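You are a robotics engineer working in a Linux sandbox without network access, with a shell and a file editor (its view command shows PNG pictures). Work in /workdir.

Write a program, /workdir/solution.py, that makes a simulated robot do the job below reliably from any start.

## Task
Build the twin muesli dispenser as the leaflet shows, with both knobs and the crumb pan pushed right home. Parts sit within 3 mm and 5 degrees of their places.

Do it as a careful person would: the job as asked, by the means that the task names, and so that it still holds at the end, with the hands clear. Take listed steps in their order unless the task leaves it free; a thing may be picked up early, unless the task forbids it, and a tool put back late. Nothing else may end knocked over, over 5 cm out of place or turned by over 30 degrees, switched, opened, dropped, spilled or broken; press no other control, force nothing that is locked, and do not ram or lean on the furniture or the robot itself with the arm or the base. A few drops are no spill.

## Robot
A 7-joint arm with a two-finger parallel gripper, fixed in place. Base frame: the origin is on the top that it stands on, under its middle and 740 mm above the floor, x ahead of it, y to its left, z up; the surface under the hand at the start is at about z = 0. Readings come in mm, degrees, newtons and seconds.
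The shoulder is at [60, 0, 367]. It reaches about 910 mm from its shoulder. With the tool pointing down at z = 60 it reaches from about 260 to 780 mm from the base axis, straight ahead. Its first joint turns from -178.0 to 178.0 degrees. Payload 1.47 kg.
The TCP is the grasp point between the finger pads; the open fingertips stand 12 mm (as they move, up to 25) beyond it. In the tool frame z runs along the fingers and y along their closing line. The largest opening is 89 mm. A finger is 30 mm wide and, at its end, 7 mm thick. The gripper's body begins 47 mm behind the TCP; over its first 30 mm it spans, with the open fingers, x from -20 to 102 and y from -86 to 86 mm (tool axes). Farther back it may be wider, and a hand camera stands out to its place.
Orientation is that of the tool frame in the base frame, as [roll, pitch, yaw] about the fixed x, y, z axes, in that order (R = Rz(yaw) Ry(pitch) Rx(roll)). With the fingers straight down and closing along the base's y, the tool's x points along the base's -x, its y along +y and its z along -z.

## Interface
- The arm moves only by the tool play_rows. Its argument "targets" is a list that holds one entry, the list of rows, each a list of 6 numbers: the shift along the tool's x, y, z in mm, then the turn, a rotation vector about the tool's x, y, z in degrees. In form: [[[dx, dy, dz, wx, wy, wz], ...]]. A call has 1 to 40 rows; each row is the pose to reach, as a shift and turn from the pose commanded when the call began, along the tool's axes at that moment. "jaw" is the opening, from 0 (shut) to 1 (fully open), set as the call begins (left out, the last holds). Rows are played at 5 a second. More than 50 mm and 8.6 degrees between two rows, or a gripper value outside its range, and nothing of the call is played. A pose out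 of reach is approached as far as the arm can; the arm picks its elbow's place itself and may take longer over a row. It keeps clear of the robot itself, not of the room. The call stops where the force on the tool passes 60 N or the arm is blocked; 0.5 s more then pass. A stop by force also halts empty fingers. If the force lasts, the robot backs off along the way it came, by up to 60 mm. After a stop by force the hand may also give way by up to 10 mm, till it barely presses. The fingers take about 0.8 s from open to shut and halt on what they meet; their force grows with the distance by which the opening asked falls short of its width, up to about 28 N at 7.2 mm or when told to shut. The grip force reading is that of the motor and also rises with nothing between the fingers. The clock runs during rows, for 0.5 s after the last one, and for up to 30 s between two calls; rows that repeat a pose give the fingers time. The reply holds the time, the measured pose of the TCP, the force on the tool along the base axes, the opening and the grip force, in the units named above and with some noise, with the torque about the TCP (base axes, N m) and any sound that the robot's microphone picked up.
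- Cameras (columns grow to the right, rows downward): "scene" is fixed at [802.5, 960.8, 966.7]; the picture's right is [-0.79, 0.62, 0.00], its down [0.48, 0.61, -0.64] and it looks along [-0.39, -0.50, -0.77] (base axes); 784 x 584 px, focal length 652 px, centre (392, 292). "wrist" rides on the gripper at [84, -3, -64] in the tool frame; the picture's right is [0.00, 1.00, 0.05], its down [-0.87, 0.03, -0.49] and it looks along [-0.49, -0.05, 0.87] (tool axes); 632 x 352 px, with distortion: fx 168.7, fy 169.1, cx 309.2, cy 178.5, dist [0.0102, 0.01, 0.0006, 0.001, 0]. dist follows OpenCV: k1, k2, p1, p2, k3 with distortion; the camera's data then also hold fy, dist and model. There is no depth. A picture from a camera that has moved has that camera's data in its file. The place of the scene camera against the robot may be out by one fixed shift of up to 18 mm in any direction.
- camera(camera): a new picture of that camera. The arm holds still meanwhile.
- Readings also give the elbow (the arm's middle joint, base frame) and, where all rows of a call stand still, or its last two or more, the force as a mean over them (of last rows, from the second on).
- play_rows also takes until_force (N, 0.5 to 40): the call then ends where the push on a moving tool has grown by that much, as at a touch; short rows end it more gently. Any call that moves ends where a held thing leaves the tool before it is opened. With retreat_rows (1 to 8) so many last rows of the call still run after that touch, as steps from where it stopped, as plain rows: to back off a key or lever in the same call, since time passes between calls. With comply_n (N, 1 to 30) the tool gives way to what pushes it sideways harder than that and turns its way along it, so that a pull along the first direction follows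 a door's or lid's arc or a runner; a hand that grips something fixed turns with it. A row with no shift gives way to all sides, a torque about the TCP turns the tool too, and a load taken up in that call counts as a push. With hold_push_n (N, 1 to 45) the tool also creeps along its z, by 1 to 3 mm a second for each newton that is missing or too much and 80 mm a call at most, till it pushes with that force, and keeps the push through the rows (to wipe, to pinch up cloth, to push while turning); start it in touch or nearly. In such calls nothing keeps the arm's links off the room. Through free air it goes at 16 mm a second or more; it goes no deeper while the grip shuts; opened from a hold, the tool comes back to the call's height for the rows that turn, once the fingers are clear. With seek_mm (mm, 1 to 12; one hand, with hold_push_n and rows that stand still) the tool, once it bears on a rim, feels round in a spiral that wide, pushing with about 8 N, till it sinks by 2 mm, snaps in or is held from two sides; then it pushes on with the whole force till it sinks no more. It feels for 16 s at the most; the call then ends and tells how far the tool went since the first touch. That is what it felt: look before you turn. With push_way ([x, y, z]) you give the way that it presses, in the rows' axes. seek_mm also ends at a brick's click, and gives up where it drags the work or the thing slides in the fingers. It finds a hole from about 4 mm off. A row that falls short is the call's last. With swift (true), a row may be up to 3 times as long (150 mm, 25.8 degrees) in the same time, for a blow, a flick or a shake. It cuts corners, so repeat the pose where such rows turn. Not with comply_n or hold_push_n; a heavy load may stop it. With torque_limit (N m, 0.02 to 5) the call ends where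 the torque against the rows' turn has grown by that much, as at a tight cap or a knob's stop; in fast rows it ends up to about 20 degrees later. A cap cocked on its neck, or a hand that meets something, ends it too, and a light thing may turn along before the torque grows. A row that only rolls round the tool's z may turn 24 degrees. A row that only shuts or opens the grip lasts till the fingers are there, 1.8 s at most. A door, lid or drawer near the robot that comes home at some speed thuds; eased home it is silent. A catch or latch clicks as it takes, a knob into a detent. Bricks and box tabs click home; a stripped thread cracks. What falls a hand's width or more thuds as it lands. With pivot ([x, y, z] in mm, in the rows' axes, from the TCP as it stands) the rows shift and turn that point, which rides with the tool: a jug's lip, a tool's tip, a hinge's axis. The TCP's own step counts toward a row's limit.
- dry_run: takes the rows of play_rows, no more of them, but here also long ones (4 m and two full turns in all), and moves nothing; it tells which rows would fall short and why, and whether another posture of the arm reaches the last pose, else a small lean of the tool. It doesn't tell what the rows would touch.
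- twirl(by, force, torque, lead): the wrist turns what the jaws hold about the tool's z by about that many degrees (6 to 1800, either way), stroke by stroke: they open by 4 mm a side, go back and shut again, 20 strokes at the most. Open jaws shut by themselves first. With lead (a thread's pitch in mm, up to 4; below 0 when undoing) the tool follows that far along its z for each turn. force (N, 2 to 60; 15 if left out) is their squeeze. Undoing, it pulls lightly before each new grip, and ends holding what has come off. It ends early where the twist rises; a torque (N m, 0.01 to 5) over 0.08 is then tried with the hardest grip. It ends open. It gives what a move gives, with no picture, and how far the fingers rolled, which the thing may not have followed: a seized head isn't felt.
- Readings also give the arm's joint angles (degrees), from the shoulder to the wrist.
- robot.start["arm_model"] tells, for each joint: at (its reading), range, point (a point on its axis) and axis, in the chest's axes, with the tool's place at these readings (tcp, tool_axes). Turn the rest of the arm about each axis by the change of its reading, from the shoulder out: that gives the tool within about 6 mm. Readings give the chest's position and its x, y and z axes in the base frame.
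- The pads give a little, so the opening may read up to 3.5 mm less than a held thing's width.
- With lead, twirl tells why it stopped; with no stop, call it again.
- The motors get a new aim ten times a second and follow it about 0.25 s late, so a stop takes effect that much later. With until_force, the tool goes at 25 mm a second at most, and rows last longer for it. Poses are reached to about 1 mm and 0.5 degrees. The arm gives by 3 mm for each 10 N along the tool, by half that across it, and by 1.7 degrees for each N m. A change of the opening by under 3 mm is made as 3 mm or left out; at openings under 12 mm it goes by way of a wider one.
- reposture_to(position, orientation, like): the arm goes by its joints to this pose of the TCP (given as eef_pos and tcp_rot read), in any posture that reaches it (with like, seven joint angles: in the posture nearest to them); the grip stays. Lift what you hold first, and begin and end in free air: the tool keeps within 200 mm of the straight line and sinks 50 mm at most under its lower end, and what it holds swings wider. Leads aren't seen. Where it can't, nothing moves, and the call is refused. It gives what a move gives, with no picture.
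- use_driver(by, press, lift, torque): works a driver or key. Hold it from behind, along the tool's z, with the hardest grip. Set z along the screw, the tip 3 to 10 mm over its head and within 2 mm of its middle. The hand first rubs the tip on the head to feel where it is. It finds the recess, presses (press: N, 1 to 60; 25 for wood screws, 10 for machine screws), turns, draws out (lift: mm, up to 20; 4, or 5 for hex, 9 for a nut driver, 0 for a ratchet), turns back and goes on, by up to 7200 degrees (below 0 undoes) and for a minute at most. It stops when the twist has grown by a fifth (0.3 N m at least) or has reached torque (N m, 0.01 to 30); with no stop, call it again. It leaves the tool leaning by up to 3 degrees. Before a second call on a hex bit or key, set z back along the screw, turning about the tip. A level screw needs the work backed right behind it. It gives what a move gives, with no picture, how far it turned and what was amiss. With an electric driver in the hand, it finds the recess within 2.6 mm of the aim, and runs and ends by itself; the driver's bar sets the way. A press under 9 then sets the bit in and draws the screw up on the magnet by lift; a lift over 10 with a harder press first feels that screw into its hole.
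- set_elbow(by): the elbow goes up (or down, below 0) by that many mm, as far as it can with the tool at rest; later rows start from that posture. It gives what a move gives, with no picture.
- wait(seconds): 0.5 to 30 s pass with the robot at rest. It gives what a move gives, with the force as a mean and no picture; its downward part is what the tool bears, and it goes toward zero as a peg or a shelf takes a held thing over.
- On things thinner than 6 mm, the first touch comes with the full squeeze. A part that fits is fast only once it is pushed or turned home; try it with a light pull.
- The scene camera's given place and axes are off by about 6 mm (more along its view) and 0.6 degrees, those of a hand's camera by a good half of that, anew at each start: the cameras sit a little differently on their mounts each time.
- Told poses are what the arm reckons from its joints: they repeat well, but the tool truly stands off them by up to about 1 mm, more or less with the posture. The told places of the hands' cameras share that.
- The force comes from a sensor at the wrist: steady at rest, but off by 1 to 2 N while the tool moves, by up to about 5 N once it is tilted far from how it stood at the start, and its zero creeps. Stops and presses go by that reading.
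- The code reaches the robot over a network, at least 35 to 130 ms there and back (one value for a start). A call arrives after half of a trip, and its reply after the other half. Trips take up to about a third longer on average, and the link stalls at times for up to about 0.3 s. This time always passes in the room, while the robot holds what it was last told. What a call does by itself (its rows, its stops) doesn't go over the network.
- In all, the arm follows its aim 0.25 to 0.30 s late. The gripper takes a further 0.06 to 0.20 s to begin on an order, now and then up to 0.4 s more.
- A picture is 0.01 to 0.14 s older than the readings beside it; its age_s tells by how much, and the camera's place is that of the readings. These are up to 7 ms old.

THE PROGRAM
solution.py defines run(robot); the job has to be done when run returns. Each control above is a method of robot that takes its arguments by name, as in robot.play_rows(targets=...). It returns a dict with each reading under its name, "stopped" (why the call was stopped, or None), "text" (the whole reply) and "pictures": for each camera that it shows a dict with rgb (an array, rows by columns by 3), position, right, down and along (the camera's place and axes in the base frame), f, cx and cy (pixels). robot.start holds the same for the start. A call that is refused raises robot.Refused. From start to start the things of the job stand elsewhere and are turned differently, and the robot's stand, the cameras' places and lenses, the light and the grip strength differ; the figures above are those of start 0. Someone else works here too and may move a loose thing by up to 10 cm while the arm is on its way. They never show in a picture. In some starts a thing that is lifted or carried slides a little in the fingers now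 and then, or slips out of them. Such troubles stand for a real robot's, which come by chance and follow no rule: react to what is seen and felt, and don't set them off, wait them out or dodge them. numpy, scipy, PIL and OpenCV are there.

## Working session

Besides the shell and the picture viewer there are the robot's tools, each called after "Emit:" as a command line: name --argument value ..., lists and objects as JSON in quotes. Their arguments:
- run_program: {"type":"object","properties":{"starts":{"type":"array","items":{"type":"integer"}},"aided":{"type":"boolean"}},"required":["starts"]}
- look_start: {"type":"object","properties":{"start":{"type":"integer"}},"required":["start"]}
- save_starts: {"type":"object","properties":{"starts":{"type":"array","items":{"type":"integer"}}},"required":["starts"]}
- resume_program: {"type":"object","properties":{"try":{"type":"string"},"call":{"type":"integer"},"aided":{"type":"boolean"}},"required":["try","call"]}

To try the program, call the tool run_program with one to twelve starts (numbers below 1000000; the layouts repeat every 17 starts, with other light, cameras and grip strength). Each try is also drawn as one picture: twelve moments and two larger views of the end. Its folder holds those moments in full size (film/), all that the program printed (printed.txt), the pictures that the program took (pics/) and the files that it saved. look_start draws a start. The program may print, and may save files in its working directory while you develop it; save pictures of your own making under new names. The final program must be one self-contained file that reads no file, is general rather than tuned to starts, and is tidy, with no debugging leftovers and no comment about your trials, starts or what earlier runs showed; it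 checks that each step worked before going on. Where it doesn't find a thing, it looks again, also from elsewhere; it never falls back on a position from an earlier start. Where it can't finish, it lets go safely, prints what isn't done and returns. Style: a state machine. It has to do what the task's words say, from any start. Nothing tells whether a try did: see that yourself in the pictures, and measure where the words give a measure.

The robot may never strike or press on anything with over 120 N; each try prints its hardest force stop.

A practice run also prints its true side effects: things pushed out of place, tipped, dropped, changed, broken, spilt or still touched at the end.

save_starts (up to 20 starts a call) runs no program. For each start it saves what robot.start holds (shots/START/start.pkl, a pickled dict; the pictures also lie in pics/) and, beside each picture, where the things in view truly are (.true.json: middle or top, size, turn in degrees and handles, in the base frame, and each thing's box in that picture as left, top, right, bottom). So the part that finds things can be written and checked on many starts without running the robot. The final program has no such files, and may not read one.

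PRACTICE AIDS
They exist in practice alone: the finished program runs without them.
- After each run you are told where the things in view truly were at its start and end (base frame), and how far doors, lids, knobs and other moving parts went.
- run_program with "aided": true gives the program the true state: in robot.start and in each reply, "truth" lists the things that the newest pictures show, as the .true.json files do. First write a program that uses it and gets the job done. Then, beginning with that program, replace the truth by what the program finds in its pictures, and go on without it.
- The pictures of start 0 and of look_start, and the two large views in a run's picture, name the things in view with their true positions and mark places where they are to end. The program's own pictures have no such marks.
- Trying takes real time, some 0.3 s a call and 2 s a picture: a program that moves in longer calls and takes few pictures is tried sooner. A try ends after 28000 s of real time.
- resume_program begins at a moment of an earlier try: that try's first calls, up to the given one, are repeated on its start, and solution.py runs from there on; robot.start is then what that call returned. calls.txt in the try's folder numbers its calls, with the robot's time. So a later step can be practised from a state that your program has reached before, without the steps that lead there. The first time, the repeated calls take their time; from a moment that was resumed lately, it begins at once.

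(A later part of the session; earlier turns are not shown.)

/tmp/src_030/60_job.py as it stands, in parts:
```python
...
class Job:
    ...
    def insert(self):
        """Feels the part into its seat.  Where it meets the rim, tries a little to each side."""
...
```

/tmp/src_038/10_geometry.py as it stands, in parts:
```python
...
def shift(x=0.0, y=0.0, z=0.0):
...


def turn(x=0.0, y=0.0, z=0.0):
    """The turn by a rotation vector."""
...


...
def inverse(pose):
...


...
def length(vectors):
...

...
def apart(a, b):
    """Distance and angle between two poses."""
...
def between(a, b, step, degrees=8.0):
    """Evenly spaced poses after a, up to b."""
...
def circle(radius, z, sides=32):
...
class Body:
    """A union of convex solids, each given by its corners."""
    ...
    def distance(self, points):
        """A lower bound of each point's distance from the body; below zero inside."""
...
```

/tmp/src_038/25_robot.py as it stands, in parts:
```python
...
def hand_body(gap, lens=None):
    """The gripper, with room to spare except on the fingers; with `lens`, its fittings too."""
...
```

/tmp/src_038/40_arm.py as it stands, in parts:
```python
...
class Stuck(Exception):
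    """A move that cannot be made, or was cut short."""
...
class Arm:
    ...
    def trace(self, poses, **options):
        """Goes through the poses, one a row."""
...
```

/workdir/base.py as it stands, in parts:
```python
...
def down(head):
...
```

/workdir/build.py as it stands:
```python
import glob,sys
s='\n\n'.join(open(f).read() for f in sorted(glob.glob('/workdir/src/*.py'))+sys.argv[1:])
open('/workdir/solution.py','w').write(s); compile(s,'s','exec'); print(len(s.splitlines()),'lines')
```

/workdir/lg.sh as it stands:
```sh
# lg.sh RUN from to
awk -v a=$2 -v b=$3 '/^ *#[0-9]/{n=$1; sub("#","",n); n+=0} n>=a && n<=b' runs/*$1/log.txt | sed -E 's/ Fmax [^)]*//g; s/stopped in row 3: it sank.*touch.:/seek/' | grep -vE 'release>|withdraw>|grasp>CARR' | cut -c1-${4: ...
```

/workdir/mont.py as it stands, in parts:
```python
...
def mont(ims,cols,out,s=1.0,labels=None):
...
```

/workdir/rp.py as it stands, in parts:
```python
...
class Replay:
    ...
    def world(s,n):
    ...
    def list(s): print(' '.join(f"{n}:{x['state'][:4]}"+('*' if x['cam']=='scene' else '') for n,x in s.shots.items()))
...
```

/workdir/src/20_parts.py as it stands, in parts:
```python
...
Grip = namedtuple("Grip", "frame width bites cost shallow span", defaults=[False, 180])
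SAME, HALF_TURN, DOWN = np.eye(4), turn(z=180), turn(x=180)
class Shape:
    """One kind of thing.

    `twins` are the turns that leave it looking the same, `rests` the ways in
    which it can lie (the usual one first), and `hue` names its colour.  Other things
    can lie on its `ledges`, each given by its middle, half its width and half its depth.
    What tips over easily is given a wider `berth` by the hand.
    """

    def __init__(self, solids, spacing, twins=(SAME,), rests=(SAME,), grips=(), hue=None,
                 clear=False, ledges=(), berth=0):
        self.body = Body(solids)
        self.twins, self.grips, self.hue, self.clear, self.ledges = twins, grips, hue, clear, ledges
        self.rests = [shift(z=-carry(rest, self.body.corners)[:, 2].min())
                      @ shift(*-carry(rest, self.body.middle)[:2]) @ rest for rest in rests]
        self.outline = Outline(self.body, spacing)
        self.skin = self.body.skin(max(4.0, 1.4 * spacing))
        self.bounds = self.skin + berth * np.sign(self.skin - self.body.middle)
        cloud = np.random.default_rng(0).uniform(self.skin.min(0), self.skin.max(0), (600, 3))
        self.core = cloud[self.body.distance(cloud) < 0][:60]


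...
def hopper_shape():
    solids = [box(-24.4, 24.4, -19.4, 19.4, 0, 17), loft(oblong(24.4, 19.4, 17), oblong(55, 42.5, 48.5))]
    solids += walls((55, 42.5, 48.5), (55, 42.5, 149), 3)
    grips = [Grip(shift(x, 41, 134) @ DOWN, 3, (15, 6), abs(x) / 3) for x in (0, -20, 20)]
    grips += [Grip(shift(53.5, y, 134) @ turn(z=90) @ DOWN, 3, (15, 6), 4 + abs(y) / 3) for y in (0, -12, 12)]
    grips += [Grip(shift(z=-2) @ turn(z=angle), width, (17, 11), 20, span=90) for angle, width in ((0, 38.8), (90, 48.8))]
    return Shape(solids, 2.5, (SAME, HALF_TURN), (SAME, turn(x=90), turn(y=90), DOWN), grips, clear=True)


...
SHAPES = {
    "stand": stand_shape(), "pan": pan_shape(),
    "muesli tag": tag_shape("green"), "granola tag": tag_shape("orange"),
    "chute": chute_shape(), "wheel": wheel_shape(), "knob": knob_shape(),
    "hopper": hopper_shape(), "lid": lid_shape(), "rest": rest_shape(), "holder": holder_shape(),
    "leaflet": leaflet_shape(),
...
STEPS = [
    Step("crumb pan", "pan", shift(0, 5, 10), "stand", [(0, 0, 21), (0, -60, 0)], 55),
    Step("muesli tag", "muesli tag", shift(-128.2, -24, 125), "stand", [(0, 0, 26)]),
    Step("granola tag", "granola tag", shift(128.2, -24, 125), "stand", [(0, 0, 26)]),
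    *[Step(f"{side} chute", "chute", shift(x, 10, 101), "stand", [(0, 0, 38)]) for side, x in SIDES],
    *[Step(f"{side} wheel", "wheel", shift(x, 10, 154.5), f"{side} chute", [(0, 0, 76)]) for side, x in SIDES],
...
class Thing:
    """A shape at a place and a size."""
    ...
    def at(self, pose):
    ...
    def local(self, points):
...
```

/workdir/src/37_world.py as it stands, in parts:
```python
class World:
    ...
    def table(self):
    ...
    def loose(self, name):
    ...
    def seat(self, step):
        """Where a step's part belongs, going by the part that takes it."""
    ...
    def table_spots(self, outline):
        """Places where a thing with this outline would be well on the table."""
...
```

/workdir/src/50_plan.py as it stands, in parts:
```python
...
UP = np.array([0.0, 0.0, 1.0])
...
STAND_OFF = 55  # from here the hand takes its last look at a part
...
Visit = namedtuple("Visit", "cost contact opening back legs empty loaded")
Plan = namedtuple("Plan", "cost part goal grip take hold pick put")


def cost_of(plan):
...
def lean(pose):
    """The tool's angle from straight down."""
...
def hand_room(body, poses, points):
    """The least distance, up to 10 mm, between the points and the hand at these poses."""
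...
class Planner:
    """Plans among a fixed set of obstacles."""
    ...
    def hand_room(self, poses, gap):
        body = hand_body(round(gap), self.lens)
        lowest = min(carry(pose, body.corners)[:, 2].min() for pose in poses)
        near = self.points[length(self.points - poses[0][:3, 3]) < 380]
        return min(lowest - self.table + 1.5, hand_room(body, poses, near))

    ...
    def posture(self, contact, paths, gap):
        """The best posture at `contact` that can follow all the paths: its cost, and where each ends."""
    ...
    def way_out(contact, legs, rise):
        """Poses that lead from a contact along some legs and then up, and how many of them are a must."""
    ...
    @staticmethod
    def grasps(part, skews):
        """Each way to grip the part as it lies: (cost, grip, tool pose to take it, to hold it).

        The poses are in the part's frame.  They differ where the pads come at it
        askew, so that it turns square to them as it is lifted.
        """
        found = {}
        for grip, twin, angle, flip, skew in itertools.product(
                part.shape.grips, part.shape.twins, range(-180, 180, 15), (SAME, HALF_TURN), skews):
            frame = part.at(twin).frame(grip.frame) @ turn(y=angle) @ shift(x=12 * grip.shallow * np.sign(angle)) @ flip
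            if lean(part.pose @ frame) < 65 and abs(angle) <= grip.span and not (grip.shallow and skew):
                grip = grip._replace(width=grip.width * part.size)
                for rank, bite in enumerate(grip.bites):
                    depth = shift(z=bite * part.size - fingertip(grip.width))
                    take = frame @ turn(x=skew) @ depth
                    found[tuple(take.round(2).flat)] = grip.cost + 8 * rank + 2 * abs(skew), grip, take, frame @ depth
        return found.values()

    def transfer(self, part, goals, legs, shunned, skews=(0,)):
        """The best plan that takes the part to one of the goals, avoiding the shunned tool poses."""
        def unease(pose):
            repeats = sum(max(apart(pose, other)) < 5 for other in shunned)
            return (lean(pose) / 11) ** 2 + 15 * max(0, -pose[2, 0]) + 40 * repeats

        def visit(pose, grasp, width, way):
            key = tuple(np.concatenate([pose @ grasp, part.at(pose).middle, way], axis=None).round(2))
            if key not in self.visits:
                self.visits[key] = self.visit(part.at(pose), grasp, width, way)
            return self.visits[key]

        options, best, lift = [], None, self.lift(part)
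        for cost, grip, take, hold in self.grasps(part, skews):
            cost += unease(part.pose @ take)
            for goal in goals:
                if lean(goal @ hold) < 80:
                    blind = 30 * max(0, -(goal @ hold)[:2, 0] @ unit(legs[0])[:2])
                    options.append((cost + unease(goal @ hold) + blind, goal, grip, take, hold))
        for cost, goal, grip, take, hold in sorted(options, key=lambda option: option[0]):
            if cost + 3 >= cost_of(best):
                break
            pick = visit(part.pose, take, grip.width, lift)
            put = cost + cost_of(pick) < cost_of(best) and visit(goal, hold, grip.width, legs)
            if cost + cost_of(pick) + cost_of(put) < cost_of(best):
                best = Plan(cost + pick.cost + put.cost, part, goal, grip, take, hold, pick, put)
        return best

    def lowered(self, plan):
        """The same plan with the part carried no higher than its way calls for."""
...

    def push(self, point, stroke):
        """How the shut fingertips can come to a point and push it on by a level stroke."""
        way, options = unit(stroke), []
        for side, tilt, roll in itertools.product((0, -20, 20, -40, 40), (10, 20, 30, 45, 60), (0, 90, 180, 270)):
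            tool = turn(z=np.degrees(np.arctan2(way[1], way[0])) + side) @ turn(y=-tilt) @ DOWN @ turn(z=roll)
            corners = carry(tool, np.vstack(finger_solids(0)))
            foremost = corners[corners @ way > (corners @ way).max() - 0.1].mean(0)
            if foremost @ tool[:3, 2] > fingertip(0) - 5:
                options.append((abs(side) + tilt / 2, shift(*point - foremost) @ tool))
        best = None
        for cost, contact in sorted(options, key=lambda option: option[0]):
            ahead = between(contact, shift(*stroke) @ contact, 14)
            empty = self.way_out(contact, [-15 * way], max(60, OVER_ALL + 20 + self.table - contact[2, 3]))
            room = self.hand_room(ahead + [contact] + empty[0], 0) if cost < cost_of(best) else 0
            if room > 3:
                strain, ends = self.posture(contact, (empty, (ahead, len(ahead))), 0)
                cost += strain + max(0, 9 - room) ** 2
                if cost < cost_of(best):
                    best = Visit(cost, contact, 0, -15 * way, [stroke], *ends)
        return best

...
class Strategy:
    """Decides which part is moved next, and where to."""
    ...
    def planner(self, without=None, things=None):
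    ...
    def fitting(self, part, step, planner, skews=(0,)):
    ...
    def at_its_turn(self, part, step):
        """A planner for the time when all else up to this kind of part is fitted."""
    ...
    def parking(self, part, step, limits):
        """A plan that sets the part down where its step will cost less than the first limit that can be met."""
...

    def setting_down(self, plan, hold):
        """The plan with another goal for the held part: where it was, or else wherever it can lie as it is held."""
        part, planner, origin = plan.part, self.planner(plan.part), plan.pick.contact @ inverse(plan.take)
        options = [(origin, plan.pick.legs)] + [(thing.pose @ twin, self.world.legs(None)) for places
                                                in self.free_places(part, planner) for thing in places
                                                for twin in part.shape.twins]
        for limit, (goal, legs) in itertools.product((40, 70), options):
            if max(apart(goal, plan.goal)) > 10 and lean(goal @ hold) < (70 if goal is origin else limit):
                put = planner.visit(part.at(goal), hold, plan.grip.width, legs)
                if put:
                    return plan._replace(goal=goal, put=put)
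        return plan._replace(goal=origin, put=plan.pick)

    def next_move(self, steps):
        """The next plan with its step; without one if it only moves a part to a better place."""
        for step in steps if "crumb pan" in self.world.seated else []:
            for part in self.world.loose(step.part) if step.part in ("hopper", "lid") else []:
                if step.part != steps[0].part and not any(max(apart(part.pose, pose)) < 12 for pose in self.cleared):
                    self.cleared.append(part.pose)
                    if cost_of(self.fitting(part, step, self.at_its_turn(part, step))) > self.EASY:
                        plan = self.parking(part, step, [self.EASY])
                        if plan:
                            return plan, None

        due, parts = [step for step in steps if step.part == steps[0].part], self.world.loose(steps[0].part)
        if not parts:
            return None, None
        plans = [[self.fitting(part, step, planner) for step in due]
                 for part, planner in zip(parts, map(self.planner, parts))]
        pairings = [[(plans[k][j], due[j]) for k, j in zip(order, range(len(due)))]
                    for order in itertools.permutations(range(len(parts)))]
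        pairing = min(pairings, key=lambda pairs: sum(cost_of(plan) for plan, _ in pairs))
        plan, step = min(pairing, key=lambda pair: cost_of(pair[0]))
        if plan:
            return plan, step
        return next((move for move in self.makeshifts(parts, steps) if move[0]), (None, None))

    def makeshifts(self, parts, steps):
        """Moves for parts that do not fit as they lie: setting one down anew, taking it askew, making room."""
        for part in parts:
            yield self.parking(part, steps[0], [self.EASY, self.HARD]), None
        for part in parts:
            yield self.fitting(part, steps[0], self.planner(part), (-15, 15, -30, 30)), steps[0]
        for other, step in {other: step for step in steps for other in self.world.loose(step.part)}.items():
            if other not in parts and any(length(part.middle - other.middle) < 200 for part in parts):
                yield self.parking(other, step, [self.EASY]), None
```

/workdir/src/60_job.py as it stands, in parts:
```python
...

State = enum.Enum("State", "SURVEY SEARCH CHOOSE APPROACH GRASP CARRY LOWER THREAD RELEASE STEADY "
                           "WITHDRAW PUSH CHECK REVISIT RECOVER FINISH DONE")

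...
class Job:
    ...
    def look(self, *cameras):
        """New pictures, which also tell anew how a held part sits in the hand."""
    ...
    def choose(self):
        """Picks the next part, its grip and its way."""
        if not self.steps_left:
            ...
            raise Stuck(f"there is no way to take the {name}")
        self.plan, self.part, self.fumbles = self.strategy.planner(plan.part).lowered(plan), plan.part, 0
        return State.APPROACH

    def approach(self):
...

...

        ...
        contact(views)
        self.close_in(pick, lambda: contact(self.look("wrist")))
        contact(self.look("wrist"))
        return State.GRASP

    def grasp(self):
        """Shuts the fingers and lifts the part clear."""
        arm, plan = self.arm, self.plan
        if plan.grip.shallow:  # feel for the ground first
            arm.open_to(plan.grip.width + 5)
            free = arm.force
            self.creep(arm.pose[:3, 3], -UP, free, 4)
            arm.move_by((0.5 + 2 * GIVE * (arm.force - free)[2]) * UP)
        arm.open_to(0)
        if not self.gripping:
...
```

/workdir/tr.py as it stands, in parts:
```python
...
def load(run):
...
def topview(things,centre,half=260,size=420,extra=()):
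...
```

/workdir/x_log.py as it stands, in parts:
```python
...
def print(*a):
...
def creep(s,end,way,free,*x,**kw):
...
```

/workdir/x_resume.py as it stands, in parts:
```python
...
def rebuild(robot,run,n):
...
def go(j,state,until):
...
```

```bash
cd /workdir && sed -n 110,185p src/10_geometry.py | grep -n "def \|class "; cat src/35_find.py | grep -n -A12 "^def grid\|^def resting_turns\|^def thinned\|^def nearest_twin"; cat src/00_head.py
```

```text
5:    def distance(self, points):
10:    def hides(self, points, eye):
20:    def edges(self):
32:    def skin(self, spacing):
47:class Outline:
50:    def __init__(self, body, spacing):
73:    def showing(self, eye):
9:def thinned(items, count):
10-    return items[np.linspace(0, len(items) - 1, min(count, len(items))).astype(int)]
11-
12-
13:def grid(frame, half_x, half_y, step):
14-    """Points that cover a rectangle around the origin of a frame."""
15-    x, y = np.meshgrid(np.arange(-half_x, half_x + 1, step), np.arange(-half_y, half_y + 1, step))
16-    return carry(frame, np.column_stack([x.ravel(), y.ravel(), np.zeros(x.size)]))
17-
18-
19-def best_views(thing, views, others, count):
20-    """The views that show the thing best, each from another place."""
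21-    points, chosen = thing.world(thinned(thing.shape.skin, 30)), []
22-    others = [other for other in others if other is not thing]
23-    worth = [view.sees(points, others).mean() ** 2 * view.detail(thing.middle) for view in views]
24-    for k in np.argsort(worth)[::-1]:
25-        if worth[k] > 0.05 and all(length(views[k].eye - view.eye) > 10 for view in chosen):
--
137:def resting_turns(thing, rest, step):
138-    """The thing lying in one way, turned about the upright in steps of so many degrees."""
139-    rest = thing.at(SAME).frame(rest)
140-    repeats = any(apart(HALF_TURN @ rest, rest @ twin)[1] < 1 for twin in thing.shape.twins)
141-    span = 180 if repeats else 360
142-    count = round(span / step)
143-    return [turn(z=span * k / count) @ rest for k in range(count)]
144-
145-
146:def nearest_twin(thing, pose):
147-    """Of the poses in which the thing looks as it does, the one that is turned most like this one."""
148-    return min((thing.pose @ twin for twin in thing.shape.twins), key=lambda twin: apart(twin, pose)[1])
149-
150-
151-def mismatch(thing, pose):
152-    """Distance and angle by which the thing is off a pose."""
153-    return length(thing.middle - thing.at(pose).middle), apart(nearest_twin(thing, pose), pose)[1]
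154-
155-
156-def misfit(part, seat):
157-    """The same for a part in its seat, where wheels and knobs are free to spin."""
158-    distance, angle = mismatch(part, seat)
"""Builds the twin muesli dispenser.

The parts are found by fitting edge models to the pictures of both cameras.
Grasps and paths are planned against those models, every part is fed into its
seat by feel, and each step is checked before the next.  The job itself is the
state machine `Job` at the end of this file.

Units: mm, degrees, newtons.  Poses are 4x4 matrices in the base frame.
"""
import contextlib
import copy
import enum
import functools
import itertools
from collections import Counter, defaultdict, namedtuple

import cv2
import numpy as np
from scipy.optimize import linprog
from scipy.spatial import ConvexHull, cKDTree
from scipy.spatial.transform import Rotation
```

```bash
cd /workdir && cp -r src /tmp/src_040 && cat > /tmp/e.py <<'EOF'
import sys; sys.path.insert(0,'/workdir'); from ed import *
sub('src/00_head.py','import functools\n','import functools\nimport heapq\n')
sub(PARTS,'''    can lie on its `ledges`, each given by its middle, half its width and half its depth.
    What tips over easily is given a wider `berth` by the hand.
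    """

    def __init__(self, solids, spacing, twins=(SAME,), rests=(SAME,), grips=(), hue=None,
                 clear=False, ledges=(), berth=0):
        self.body = Body(solids)
''','''    can lie on its `ledges`, each given by its middle, half its width and half its depth.
    What tips over easily is given a wider `berth` by the hand.  The `presses` are
    like grips, but the fingers stay open and bear on a face, to slide the thing along.
    """

    def __init__(self, solids, spacing, twins=(SAME,), rests=(SAME,), grips=(), hue=None,
                 clear=False, ledges=(), berth=0, presses=()):
        self.body, self.presses = Body(solids), presses
''')
sub(PARTS,'''    return Shape(solids, 2.5, (SAME, HALF_TURN), (SAME, turn(x=90), turn(y=90), DOWN), grips, clear=True)
''','''    presses = [Grip(turn(z=side) @ shift(0, half, 99) @ turn(x=90) @ turn(z=angle), 60, (0,), 0, True, 45)
               for side, half in ((0, 42.5), (90, 55)) for angle in range(0, 180, 30)]
    return Shape(solids, 2.5, (SAME, HALF_TURN), (SAME, turn(x=90), turn(y=90), DOWN), grips,
                 clear=True, presses=presses)
''')
sub(PLAN,'''Plan = namedtuple("Plan", "cost part goal grip take hold pick put")
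''','''# A part is carried to its goal, or else slid there, with the tool going along a `track`.
Plan = namedtuple("Plan", "cost part goal grip take hold pick put track", defaults=[None])
''')
sub(PLAN,'''        near = self.points[length(self.points - poses[0][:3, 3]) < 380]
''','''        near = self.points[length(self.points - poses[0][:3, 3]) < 380 + length((poses[-1] - poses[0])[:2, 3])]
''')
sub(PLAN,'''    def grasps(part, skews):
''','''    def grasps(part, grips, skews=(0,)):
''')
sub(PLAN,'''                part.shape.grips, part.shape.twins, range''','''                grips, part.shape.twins, range''')
sub(PLAN,'''in self.grasps(part, skews):''','''in self.grasps(part, part.shape.grips, skews):''')
sub(PLAN,'''    def push(self, point, stroke):
''','''    def tracks(self, part, spots):
        """Lists of poses through which the part can slide to an open place among these spots, the shortest first."""
        pivot, queue, seen = shift(*part.middle), [(0, (0, 0, 0), -np.inf, [])], {(0, 0, 0)}
        while queue and queue[0][0] < 900:
            cost, (x, y, angle), before, poses = heapq.heappop(queue)
            thing = part.at(shift(x, y) @ pivot @ turn(z=angle) @ inverse(pivot) @ part.pose)
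            near = self.points[self.tree.query_ball_point(thing.middle, part.body.radius + 30)]
            room = part.body.distance(thing.local(near)).min(initial=40 - length((spots - thing.middle)[:, :2]).min())
            if room < min(before + 1, 9):
                continue
            if room > 18 and x % 45 == y % 45 == angle % 45 == 0:
                yield poses + [thing.pose]
            for stroke in itertools.product((0, -15, 15), repeat=3):
                node = tuple(np.add((x, y, angle), stroke))
                if node not in seen and abs(node[2]) <= 180:
                    seen.add(node)
                    effort = length(stroke) * (1 + max(0, 20 - room) / 10)
                    heapq.heappush(queue, (cost + effort, node, room, poses + [thing.pose]))

    def slide(self, part, poses):
        """The best plan by which the open fingertips bear on the part and slide it through the poses."""
        best, skin = None, part.world(part.shape.skin) - 5 * UP
        for cost, grip, take, _ in self.grasps(part, part.shape.presses):
            contacts = poses[0] @ take, poses[-1] @ take
            cost += (lean(contacts[0]) / 11) ** 2
            if cost < cost_of(best) and hand_room(hand_body(round(grip.width), self.lens), contacts[:1], skin) > 2:
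                track = [pose for a, b in zip(poses, poses[1:]) for pose in between(a @ take, b @ take, 8, 5)]
                down, (up, least) = (self.way_out(contact, [STAND_OFF * UP], 70) for contact in contacts)
                strain, ends = self.posture(contacts[0], (down, (track + up, len(track) + least)), grip.width)
                if cost + strain < cost_of(best) and self.hand_room(down[0] + track + up, grip.width) > 8:
                    pick, put = (Visit(0, contact, grip.width, STAND_OFF * UP, [], end, end)
                                 for contact, end in zip(contacts, ends))
                    best = Plan(cost + strain, part, poses[-1], grip, take, take, pick, put, track)
        return best

    def push(self, point, stroke):
''')
sub(PLAN,'''    def setting_down(self, plan, hold):
''','''    def sliding(self, part, step):
        """A plan that slides a lying part along the table to where its step will be easy."""
        if not Planner.grasps(part, part.shape.presses):
            return None
        now, later = self.planner(part), self.at_its_turn(part, step)
        tracks = itertools.islice(now.tracks(part, self.world.table_spots(circle(40, 0)[:, :2])), 200)
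        plans = (now.slide(part, poses) for poses in tracks
                 if cost_of(self.fitting(part.at(poses[-1]), step, later)) < self.EASY)
        return next(filter(None, itertools.islice(plans, 12)), None)

    def setting_down(self, plan, hold):
''')
sub(PLAN,'''                        plan = self.parking(part, step, [self.EASY])
''','''                        plan = self.sliding(part, step) or self.parking(part, step, [self.EASY])
''')
sub(PLAN,'''            yield self.parking(part, steps[0], [self.EASY, self.HARD]), None
''','''            yield self.sliding(part, steps[0]) or self.parking(part, steps[0], [self.EASY, self.HARD]), None
''')
sub(PLAN,'''as they lie: setting one down anew, taking it askew, making room."""''','''as they lie: moving one, taking it askew, making room."""''')
EOF
python3 /tmp/e.py && cat > t_sl.py <<'EOF'
from rp import *
ims=[]
for arg in sys.argv[1:]:
    run,n=arg.split(':'); R=Replay(run); n=max(k for k in R.shots if k<=int(n)); w,_=R.world(n); w.scene_known=True
    w.footprints=[Thing(*t).world(SHAPES[t[0]].body.corners) for t in next(s for s in R.L['shots'] if s['state']=='approach')['things'] if t[0]!='hopper']
    S=Strategy(R.arm,w); step=[s for s in STEPS if s.part=='hopper' and s.label not in w.seated][0]
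    for p in w.loose('hopper'):
        if p.pose[2,2]>.5: continue
        t=time.time(); plan=S.sliding(p,step); print(arg,p.middle,'time',round(time.time()-t),plan and (round(plan.cost),round(lean(plan.pick.contact)),len(plan.track),np.round(apart(plan.goal,p.pose))))
        if plan:
            ims.append(topview(w.things,p.middle,330,500,[p.at(x@inverse(plan.take)) for x in plan.track[3::4]]+[p.at(plan.goal),Thing('hand',plan.put.contact,body=hand_body(60,R.arm.lens))]))
            f=S.fitting(p.at(plan.goal),step,S.at_its_turn(p,step)); print('  then',round(f.cost),round(lean(f.pick.contact)),round(lean(f.put.contact)))
if ims: mont(ims,3,'v/a.png')
EOF
export OMP_NUM_THREADS=1 OPENBLAS_NUM_THREADS=1; python3 t_sl.py 040_start93:837 040_start93:125 040_start76:120
```

```text
040_start93:837 [625.27 509.    33.47] time 4 (7, 15, 12, array([78., 45.]))
  then 60 45 45
040_start93:125 [625.27 509.    33.47] time 2 (7, 15, 12, array([78., 45.]))
  then 60 45 45
040_start76:120 [638.48 502.08  34.03] time 1 None
```

View /workdir/v/a.png

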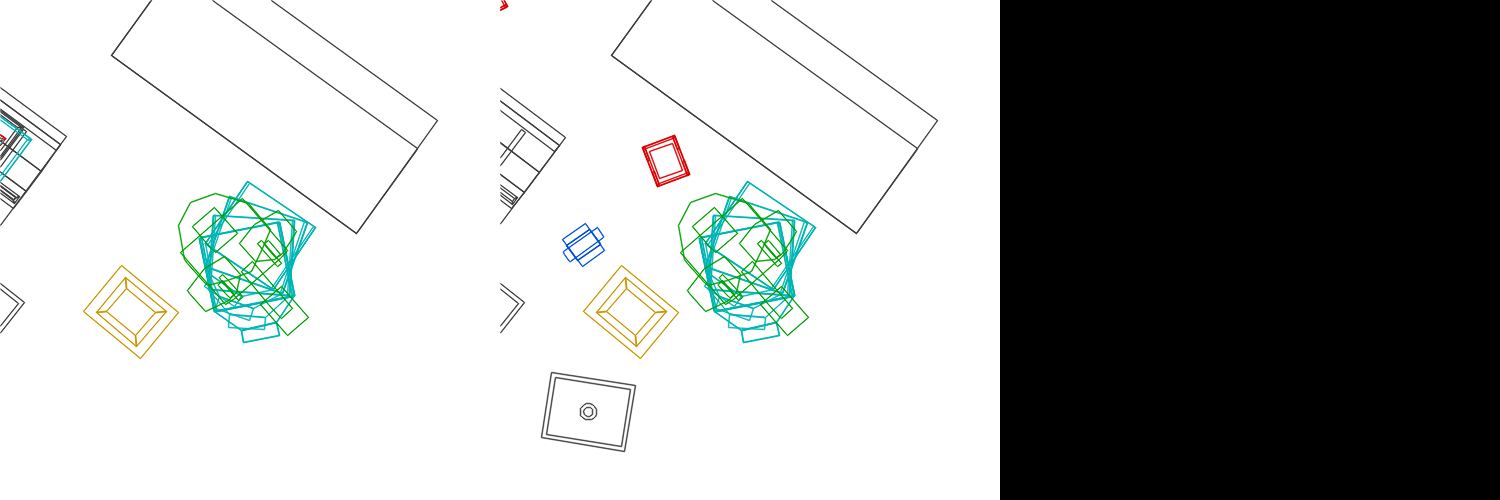

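```bash
cd /workdir && cat > /tmp/t.py <<'EOF'
import sys; sys.path.insert(0,'/workdir')
from rp import *
R=Replay('040_start76'); n=max(k for k in R.shots if k<=120); w,_=R.world(n); w.scene_known=True
w.footprints=[Thing(*t).world(SHAPES[t[0]].body.corners) for t in next(s for s in R.L['shots'] if s['state']=='approach')['things'] if t[0]!='hopper']
S=Strategy(R.arm,w); p=[p for p in w.loose('hopper') if p.pose[2,2]<.5][0]; P=S.planner(p); spots=w.table_spots(circle(40,0)[:,:2])
for x in (-30,-15,0,15,30):
    o=[]
    for y in (-30,-15,0,15,30):
        t=p.at(shift(x,y)@p.pose); near=P.points[P.tree.query_ball_point(t.middle,p.body.radius+30)]
        o.append((round(p.body.distance(t.local(near)).min()),round(40-length((spots-t.middle)[:,:2]).min())))
    print(x,o)
print(len(list(P.tracks(p,spots))))
EOF
export OMP_NUM_THREADS=1 OPENBLAS_NUM_THREADS=1; python3 /tmp/t.py
```

```text
-30 [(8, 38), (0, 30), (-1, 34), (0, 34), (0, 29)]
-15 [(20, 28), (10, 35), (0, 32), (0, 31), (0, 37)]
0 [(18, 35), (21, 30), (11, 32), (1, 35), (0, 28)]
15 [(16, 32), (18, 32), (23, 32), (13, 30), (3, 36)]
30 [(5, 30), (16, 31), (18, 31), (24, 33), (14, 32)]
3
```

```bash
cd /workdir && cat > /tmp/e.py <<'EOF'
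import sys; sys.path.insert(0,'/workdir'); from ed import *
sub(PLAN,'''            if room < min(before + 1, 9):
                continue
            if room > 18 and x % 45 == y % 45 == angle % 45 == 0:
''','''            if room < min(before + 1, 7):
                continue
            if room > 12 and x % 30 == y % 30 == (x + y + angle) % 45 == 0:
''')
cut(PLAN,'''        tracks = itertools.islice(now.tracks''','''    def setting_down''','''        tracks = itertools.islice(now.tracks(part, self.world.table_spots(circle(40, 0)[:, :2])), 1, 300)
        options = []
        for poses in tracks:
            cost = cost_of(self.fitting(part.at(poses[-1]), step, later))
            options += [(cost + 2 * len(poses), poses)] * int(cost < self.EASY)
            if len(options) > 15:
                break
        plans = (now.slide(part, poses) for _, poses in sorted(options, key=lambda option: option[0]))
        return next(filter(None, plans), None)

''')
EOF
python3 /tmp/e.py; grep -n -A18 "def sliding" src/50_plan.py; export OMP_NUM_THREADS=1 OPENBLAS_NUM_THREADS=1; python3 t_sl.py 040_start93:837 040_start93:125 040_start76:120 039_start76:774 026_start42:649 024_start47:151
```

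```text
401:    def sliding(self, part, step):
402-        """A plan that slides a lying part along the table to where its step will be easy."""
403-        if not Planner.grasps(part, part.shape.presses):
404-            return None
405-        now, later = self.planner(part), self.at_its_turn(part, step)
406-        tracks = itertools.islice(now.tracks(part, self.world.table_spots(circle(40, 0)[:, :2])), 1, 300)
407-        options = []
408-        for poses in tracks:
409-            cost = cost_of(self.fitting(part.at(poses[-1]), step, later))
410-            options += [(cost + 2 * len(poses), poses)] * int(cost < self.EASY)
411-            if len(options) > 15:
412-                break
413-        plans = (now.slide(part, poses) for _, poses in sorted(options, key=lambda option: option[0]))
414-        return next(filter(None, plans), None)
415-
416-    def setting_down(self, plan, hold):
417-        """The plan with another goal for the held part: where it was, or else wherever it can lie as it is held."""
418-        part, planner, origin = plan.part, self.planner(plan.part), plan.pick.contact @ inverse(plan.take)
419-        options = [(origin, plan.pick.legs)] + [(thing.pose @ twin, self.world.legs(None)) for places
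040_start93:837 [625.27 509.    33.47] time 116 (6, 15, 12, array([81., 60.]))
  then 56 60 30
040_start93:125 [625.27 509.    33.47] time 41 (6, 15, 12, array([81., 60.]))
  then 56 60 30
040_start76:120 [638.48 502.08  34.03] time 21 (10, 30, 18, array([85., 60.]))
  then 58 45 45
039_start76:774 [639.24 501.06  33.69] time 64 (13, 30, 18, array([85., 60.]))
  then 58 45 45
026_start42:649 [636.11 500.2   33.79] time 70 (13, 30, 18, array([85., 60.]))
  then 58 45 45
024_start47:151 [   4.79 -427.4    50.09] time 0 None
```

View /workdir/v/a.png

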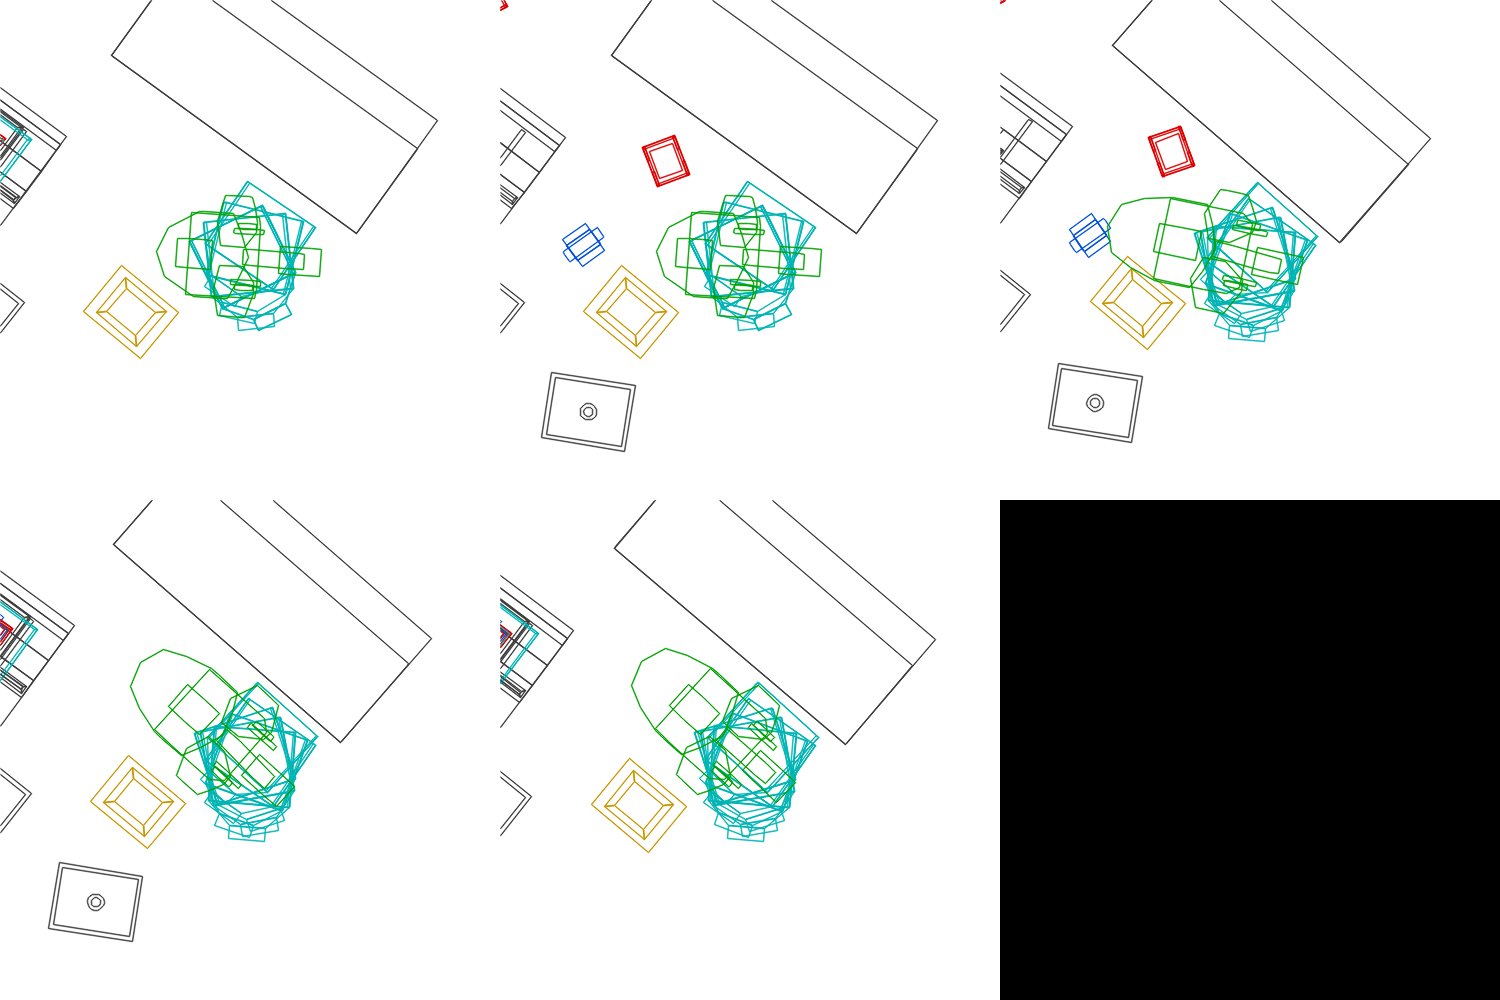

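```bash
cd /workdir && cat > /tmp/e.py <<'EOF'
import sys; sys.path.insert(0,'/workdir'); from ed import *
sub(PARTS,'''turn(z=angle), 60, (0,), 0, True, 45)''','''turn(z=angle), 60, (-4,), 0, True, 45)''')
sub(PLAN,'''None, part.world(part.shape.skin) - 5 * UP
''','''None, part.world(part.shape.skin)
''')
sub(PLAN,'''contacts[:1], skin) > 2:''','''contacts[:1], skin) > 1:''')
cut(PLAN,'''        tracks = itertools.islice(now.tracks''','''    def setting_down''','''        tracks = itertools.islice(now.tracks(part, self.world.table_spots(circle(40, 0)[:, :2])), 1, 300)
        costed = ((cost_of(self.fitting(part.at(poses[-1]), step, later)), poses) for poses in tracks)
        easy = itertools.islice(((cost + 2 * len(poses), poses) for cost, poses in costed if cost < self.EASY), 10)
        plans = (now.slide(part, poses) for _, poses in sorted(easy, key=lambda option: option[0]))
        return next(filter(None, plans), None)

''')
sub(JOB,'''"SURVEY SEARCH CHOOSE APPROACH GRASP CARRY LOWER THREAD RELEASE STEADY "
                           "WITHDRAW''','''"SURVEY SEARCH CHOOSE APPROACH SLIDE GRASP CARRY LOWER THREAD RELEASE "
                           "STEADY WITHDRAW''')
sub(JOB,'''        self.plan, self.part, self.fumbles = self.strategy.planner(plan.part).lowered(plan), plan.part, 0
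''','''        self.plan = plan if plan.track else self.strategy.planner(plan.part).lowered(plan)
        self.part, self.fumbles = plan.part, 0
''')
sub(JOB,'''        contact(self.look("wrist"))
        return State.GRASP
''','''        contact(self.look("wrist"))
        return State.SLIDE if self.plan.track else State.GRASP

    def slide(self):
        """Bears on the part with the open fingertips and slides it along the table."""
        arm, plan = self.arm, self.plan
        if self.creep(arm.pose[:3, 3], -UP, arm.force, 9) is None:
            raise Stuck(f"the fingers did not meet the {self.part.name}")
        offset = inverse(plan.pick.contact) @ arm.aim
        arm.trace([pose @ offset for pose in plan.track], hold_push_n=7, push_way=(-arm.aim[2, :3]).tolist())
        self.part.pose, self.part.views = plan.goal, []
        return State.WITHDRAW
''')
EOF
python3 /tmp/e.py; cat > x_t.py <<'EOF'
def run(robot):
    j=rebuild(robot,'040_start93',837); j.revisits=[]
    j.world.seated['right hopper']=j.part; j.part.pose=j.world.seat(j.step)
    go(j,State.CHOOSE,lambda j,s:'left hopper' in j.world.seated or sum(j.troubles.values())>3)
EOF
sed -i "s/            if name=='grasp': x=f\"gap {a.gap}\"/            if name in('grasp','slide'): x=f\"gap {a.gap}\"+(f' F{a.force}' if name=='slide' else '')/" x_log.py
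python3 build.py x_log.py x_resume.py x_t.py
```

```text
2559 lines
```

Emit:
resume_program --try "040_start93" --call 837 --aided true

```text
start 93: the program ran to its end; ended at 1387 s after 73 calls; force stops 0; side effects: none; picture: runs/041_start93/film.png
truly, at the start (base frame, mm): crumb pan middle [598.0, -23.0, 10.0], turned 40.0 degrees; muesli tag middle [277.0, -396.0, 20.0], turned 11.0 degrees; chute middle [295.0, 153.0, 38.0], turned -62.0 degrees; paddle wheel middle [259.0, -75.0, 12.0], turned 25.0 degrees; portion knob middle [449.0, -245.0, 14.0], turned 79.0 degrees; hopper middle [144.0, -306.0, 65.0], turned -44.0 degrees; hopper lid middle [694.0, 140.0, 8.0], turned -129.0 degrees; granola tag middle [472.0, -189.0, 20.0], turned 78.0 degrees; chute middle [507.0, 397.0, 38.0], turned -161.0 degrees; paddle wheel middle [618.0, 289.0, 12.0], turned 35.0 degrees; portion knob middle [223.0, -397.0, 14.0], turned 12.0 degrees; hopper middle [625.0, 510.0, 34.0], turned -124.0 degrees; hopper lid middle [839.0, 296.0, 8.0], turned 81.0 degrees; parts rest middle [458.0, -208.0, 3.0], turned 79.0 degrees; dispenser stand middle [449.0, 90.0, 59.0], turned 53.0 degrees; hopper holder middle [218.0, -205.0, 3.0], turned 47.0 degrees
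truly, at the end (base frame, mm): crumb pan middle [426.0, 108.0, 20.0], turned 58.0 degrees; muesli tag middle [383.0, -15.0, 137.0], turned 58.0 degrees; chute middle [385.0, 53.0, 138.0], turned -122.0 degrees; paddle wheel middle [384.0, 53.0, 144.0], turned 58.0 degrees; portion knob middle [397.0, 45.0, 144.0], turned 58.0 degrees; hopper middle [144.0, -306.0, 65.0], turned -44.0 degrees; hopper lid middle [694.0, 140.0, 8.0], turned -129.0 degrees; granola tag middle [518.0, 198.0, 137.0], turned 58.0 degrees; chute middle [457.0, 166.0, 138.0], turned -123.0 degrees; paddle wheel middle [457.0, 165.0, 146.0], turned 57.0 degrees; portion knob middle [493.0, 141.0, 141.0], turned 57.0 degrees; hopper middle [385.0, 53.0, 243.0], turned -122.0 degrees; hopper lid middle [585.0, -62.0, 8.0], turned -90.0 degrees; dispenser stand middle [430.0, 105.0, 59.0], turned 58.0 degrees; parts rest middle [458.0, -208.0, 3.0], turned 79.0 degrees
CARRY: the stand or the part has shifted
```

```bash
cd /workdir && sh lg.sh 041_start93 0 100000 200; export OMP_NUM_THREADS=1; python3 - <<'EOF'
import pickle
L=pickle.load(open('/workdir/runs/041_start93/log.pkl','rb'))
for s in L['shots'][:14]:
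    print(s['n'],s['state'],s['cam'],[(t['centre'],t['yaw'],t['tilt']) for t in s['truth'] or [] if t['name'] in('hopper','hopper holder') and t['centre'][1]>300])
EOF
```

```text
#837 choose>APPR == park hopper cost 6 w59 lean 15,15  cpu87
#853 approach>SLID  hopp[0.2,0.4,-0.1|46] hopp[0.1,0.1,-0.2|46] hopp[0.2,-0.1,0.1|46] cpu11
#857 slide>WITH gap 59.2 F[1.1 0.8 7.1] creep(-2.5)
#862 check>RECO  hopp[0.1,-2.4,-3.4|46] cpu7
#863 recover>CHOO  
#863 choose>APPR == left hopper cost 57 w3 lean 45,45 
#879 approach>GRAS  hopp[-0.4,0.1,0|52] hopp[-0.2,0,0.2|51] hopp[0.1,-0.1,0|54]
#887 carry>None  held[0.2,0.2,0.4|49] stand[1,23,4.3|70]
CARRY: the stand or the part has shifted
#888 recover>CARR  
#894 carry>LOWE  held[0.1,0.1,0.6|52] stand[-0.1,0.1,0|70] held[0.1,0.1,0|53] stand[0,0,0|70] stand[0,0,0|26]
    #903 play_rows seek [0.0, 0.5, -10.8]} F [0.1, -0.1, 1.4]
#904 lower>RELE  creep(12) SEEK(-0.2,0.7,-11)
#910 check>CHOO  stand[0,0.1,0|68] seated[-0.5,0.5,0.7,0.2,-0.2,0.4|54]
842 approach wrist [([625.0, 510.0, 34.0], -124.0, 90), ([706.0, 352.0, 3.0], 50.0, 0)]
843 approach scene [([625.0, 510.0, 34.0], -124.0, 90), ([706.0, 352.0, 3.0], 50.0, 0)]
845 approach wrist [([625.0, 510.0, 34.0], -124.0, 90), ([706.0, 352.0, 3.0], 50.0, 0)]
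846 approach scene [([625.0, 510.0, 34.0], -124.0, 90), ([706.0, 352.0, 3.0], 50.0, 0)]
852 approach wrist [([625.0, 510.0, 34.0], -124.0, 90), ([706.0, 352.0, 3.0], 50.0, 0)]
853 approach scene [([625.0, 510.0, 34.0], -124.0, 90), ([706.0, 352.0, 3.0], 50.0, 0)]
859 withdraw wrist [([657.0, 508.0, 34.0], -67.0, 90), ([706.0, 352.0, 3.0], 50.0, 0)]
861 check wrist [([657.0, 508.0, 34.0], -67.0, 90), ([706.0, 352.0, 3.0], 50.0, 0)]
862 check scene [([657.0, 508.0, 34.0], -67.0, 90), ([706.0, 352.0, 3.0], 50.0, 0)]
870 approach wrist [([657.0, 508.0, 34.0], -67.0, 90), ([706.0, 352.0, 3.0], 50.0, 0)]
871 approach scene [([657.0, 508.0, 34.0], -67.0, 90), ([706.0, 352.0, 3.0], 50.0, 0)]
873 approach wrist [([657.0, 508.0, 34.0], -67.0, 90), ([706.0, 352.0, 3.0], 50.0, 0)]
879 approach wrist [([657.0, 508.0, 34.0], -67.0, 90), ([706.0, 352.0, 3.0], 50.0, 0)]
886 carry wrist []
```

```bash
cd /workdir && cat > /tmp/e.py <<'EOF'
import sys; sys.path.insert(0,'/workdir'); from ed import *
sub(PLAN,'''            if lean(part.pose @ frame) < 65 and abs(angle) <= grip.span and not (grip.shallow and skew):
''','''            firm = grip.span == 180 and not grip.shallow
            if lean(part.pose @ frame) < 65 and abs(angle) <= grip.span and (firm or not skew):
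''')
EOF
python3 /tmp/e.py; python3 build.py x_log.py
```

```text
2536 lines
```

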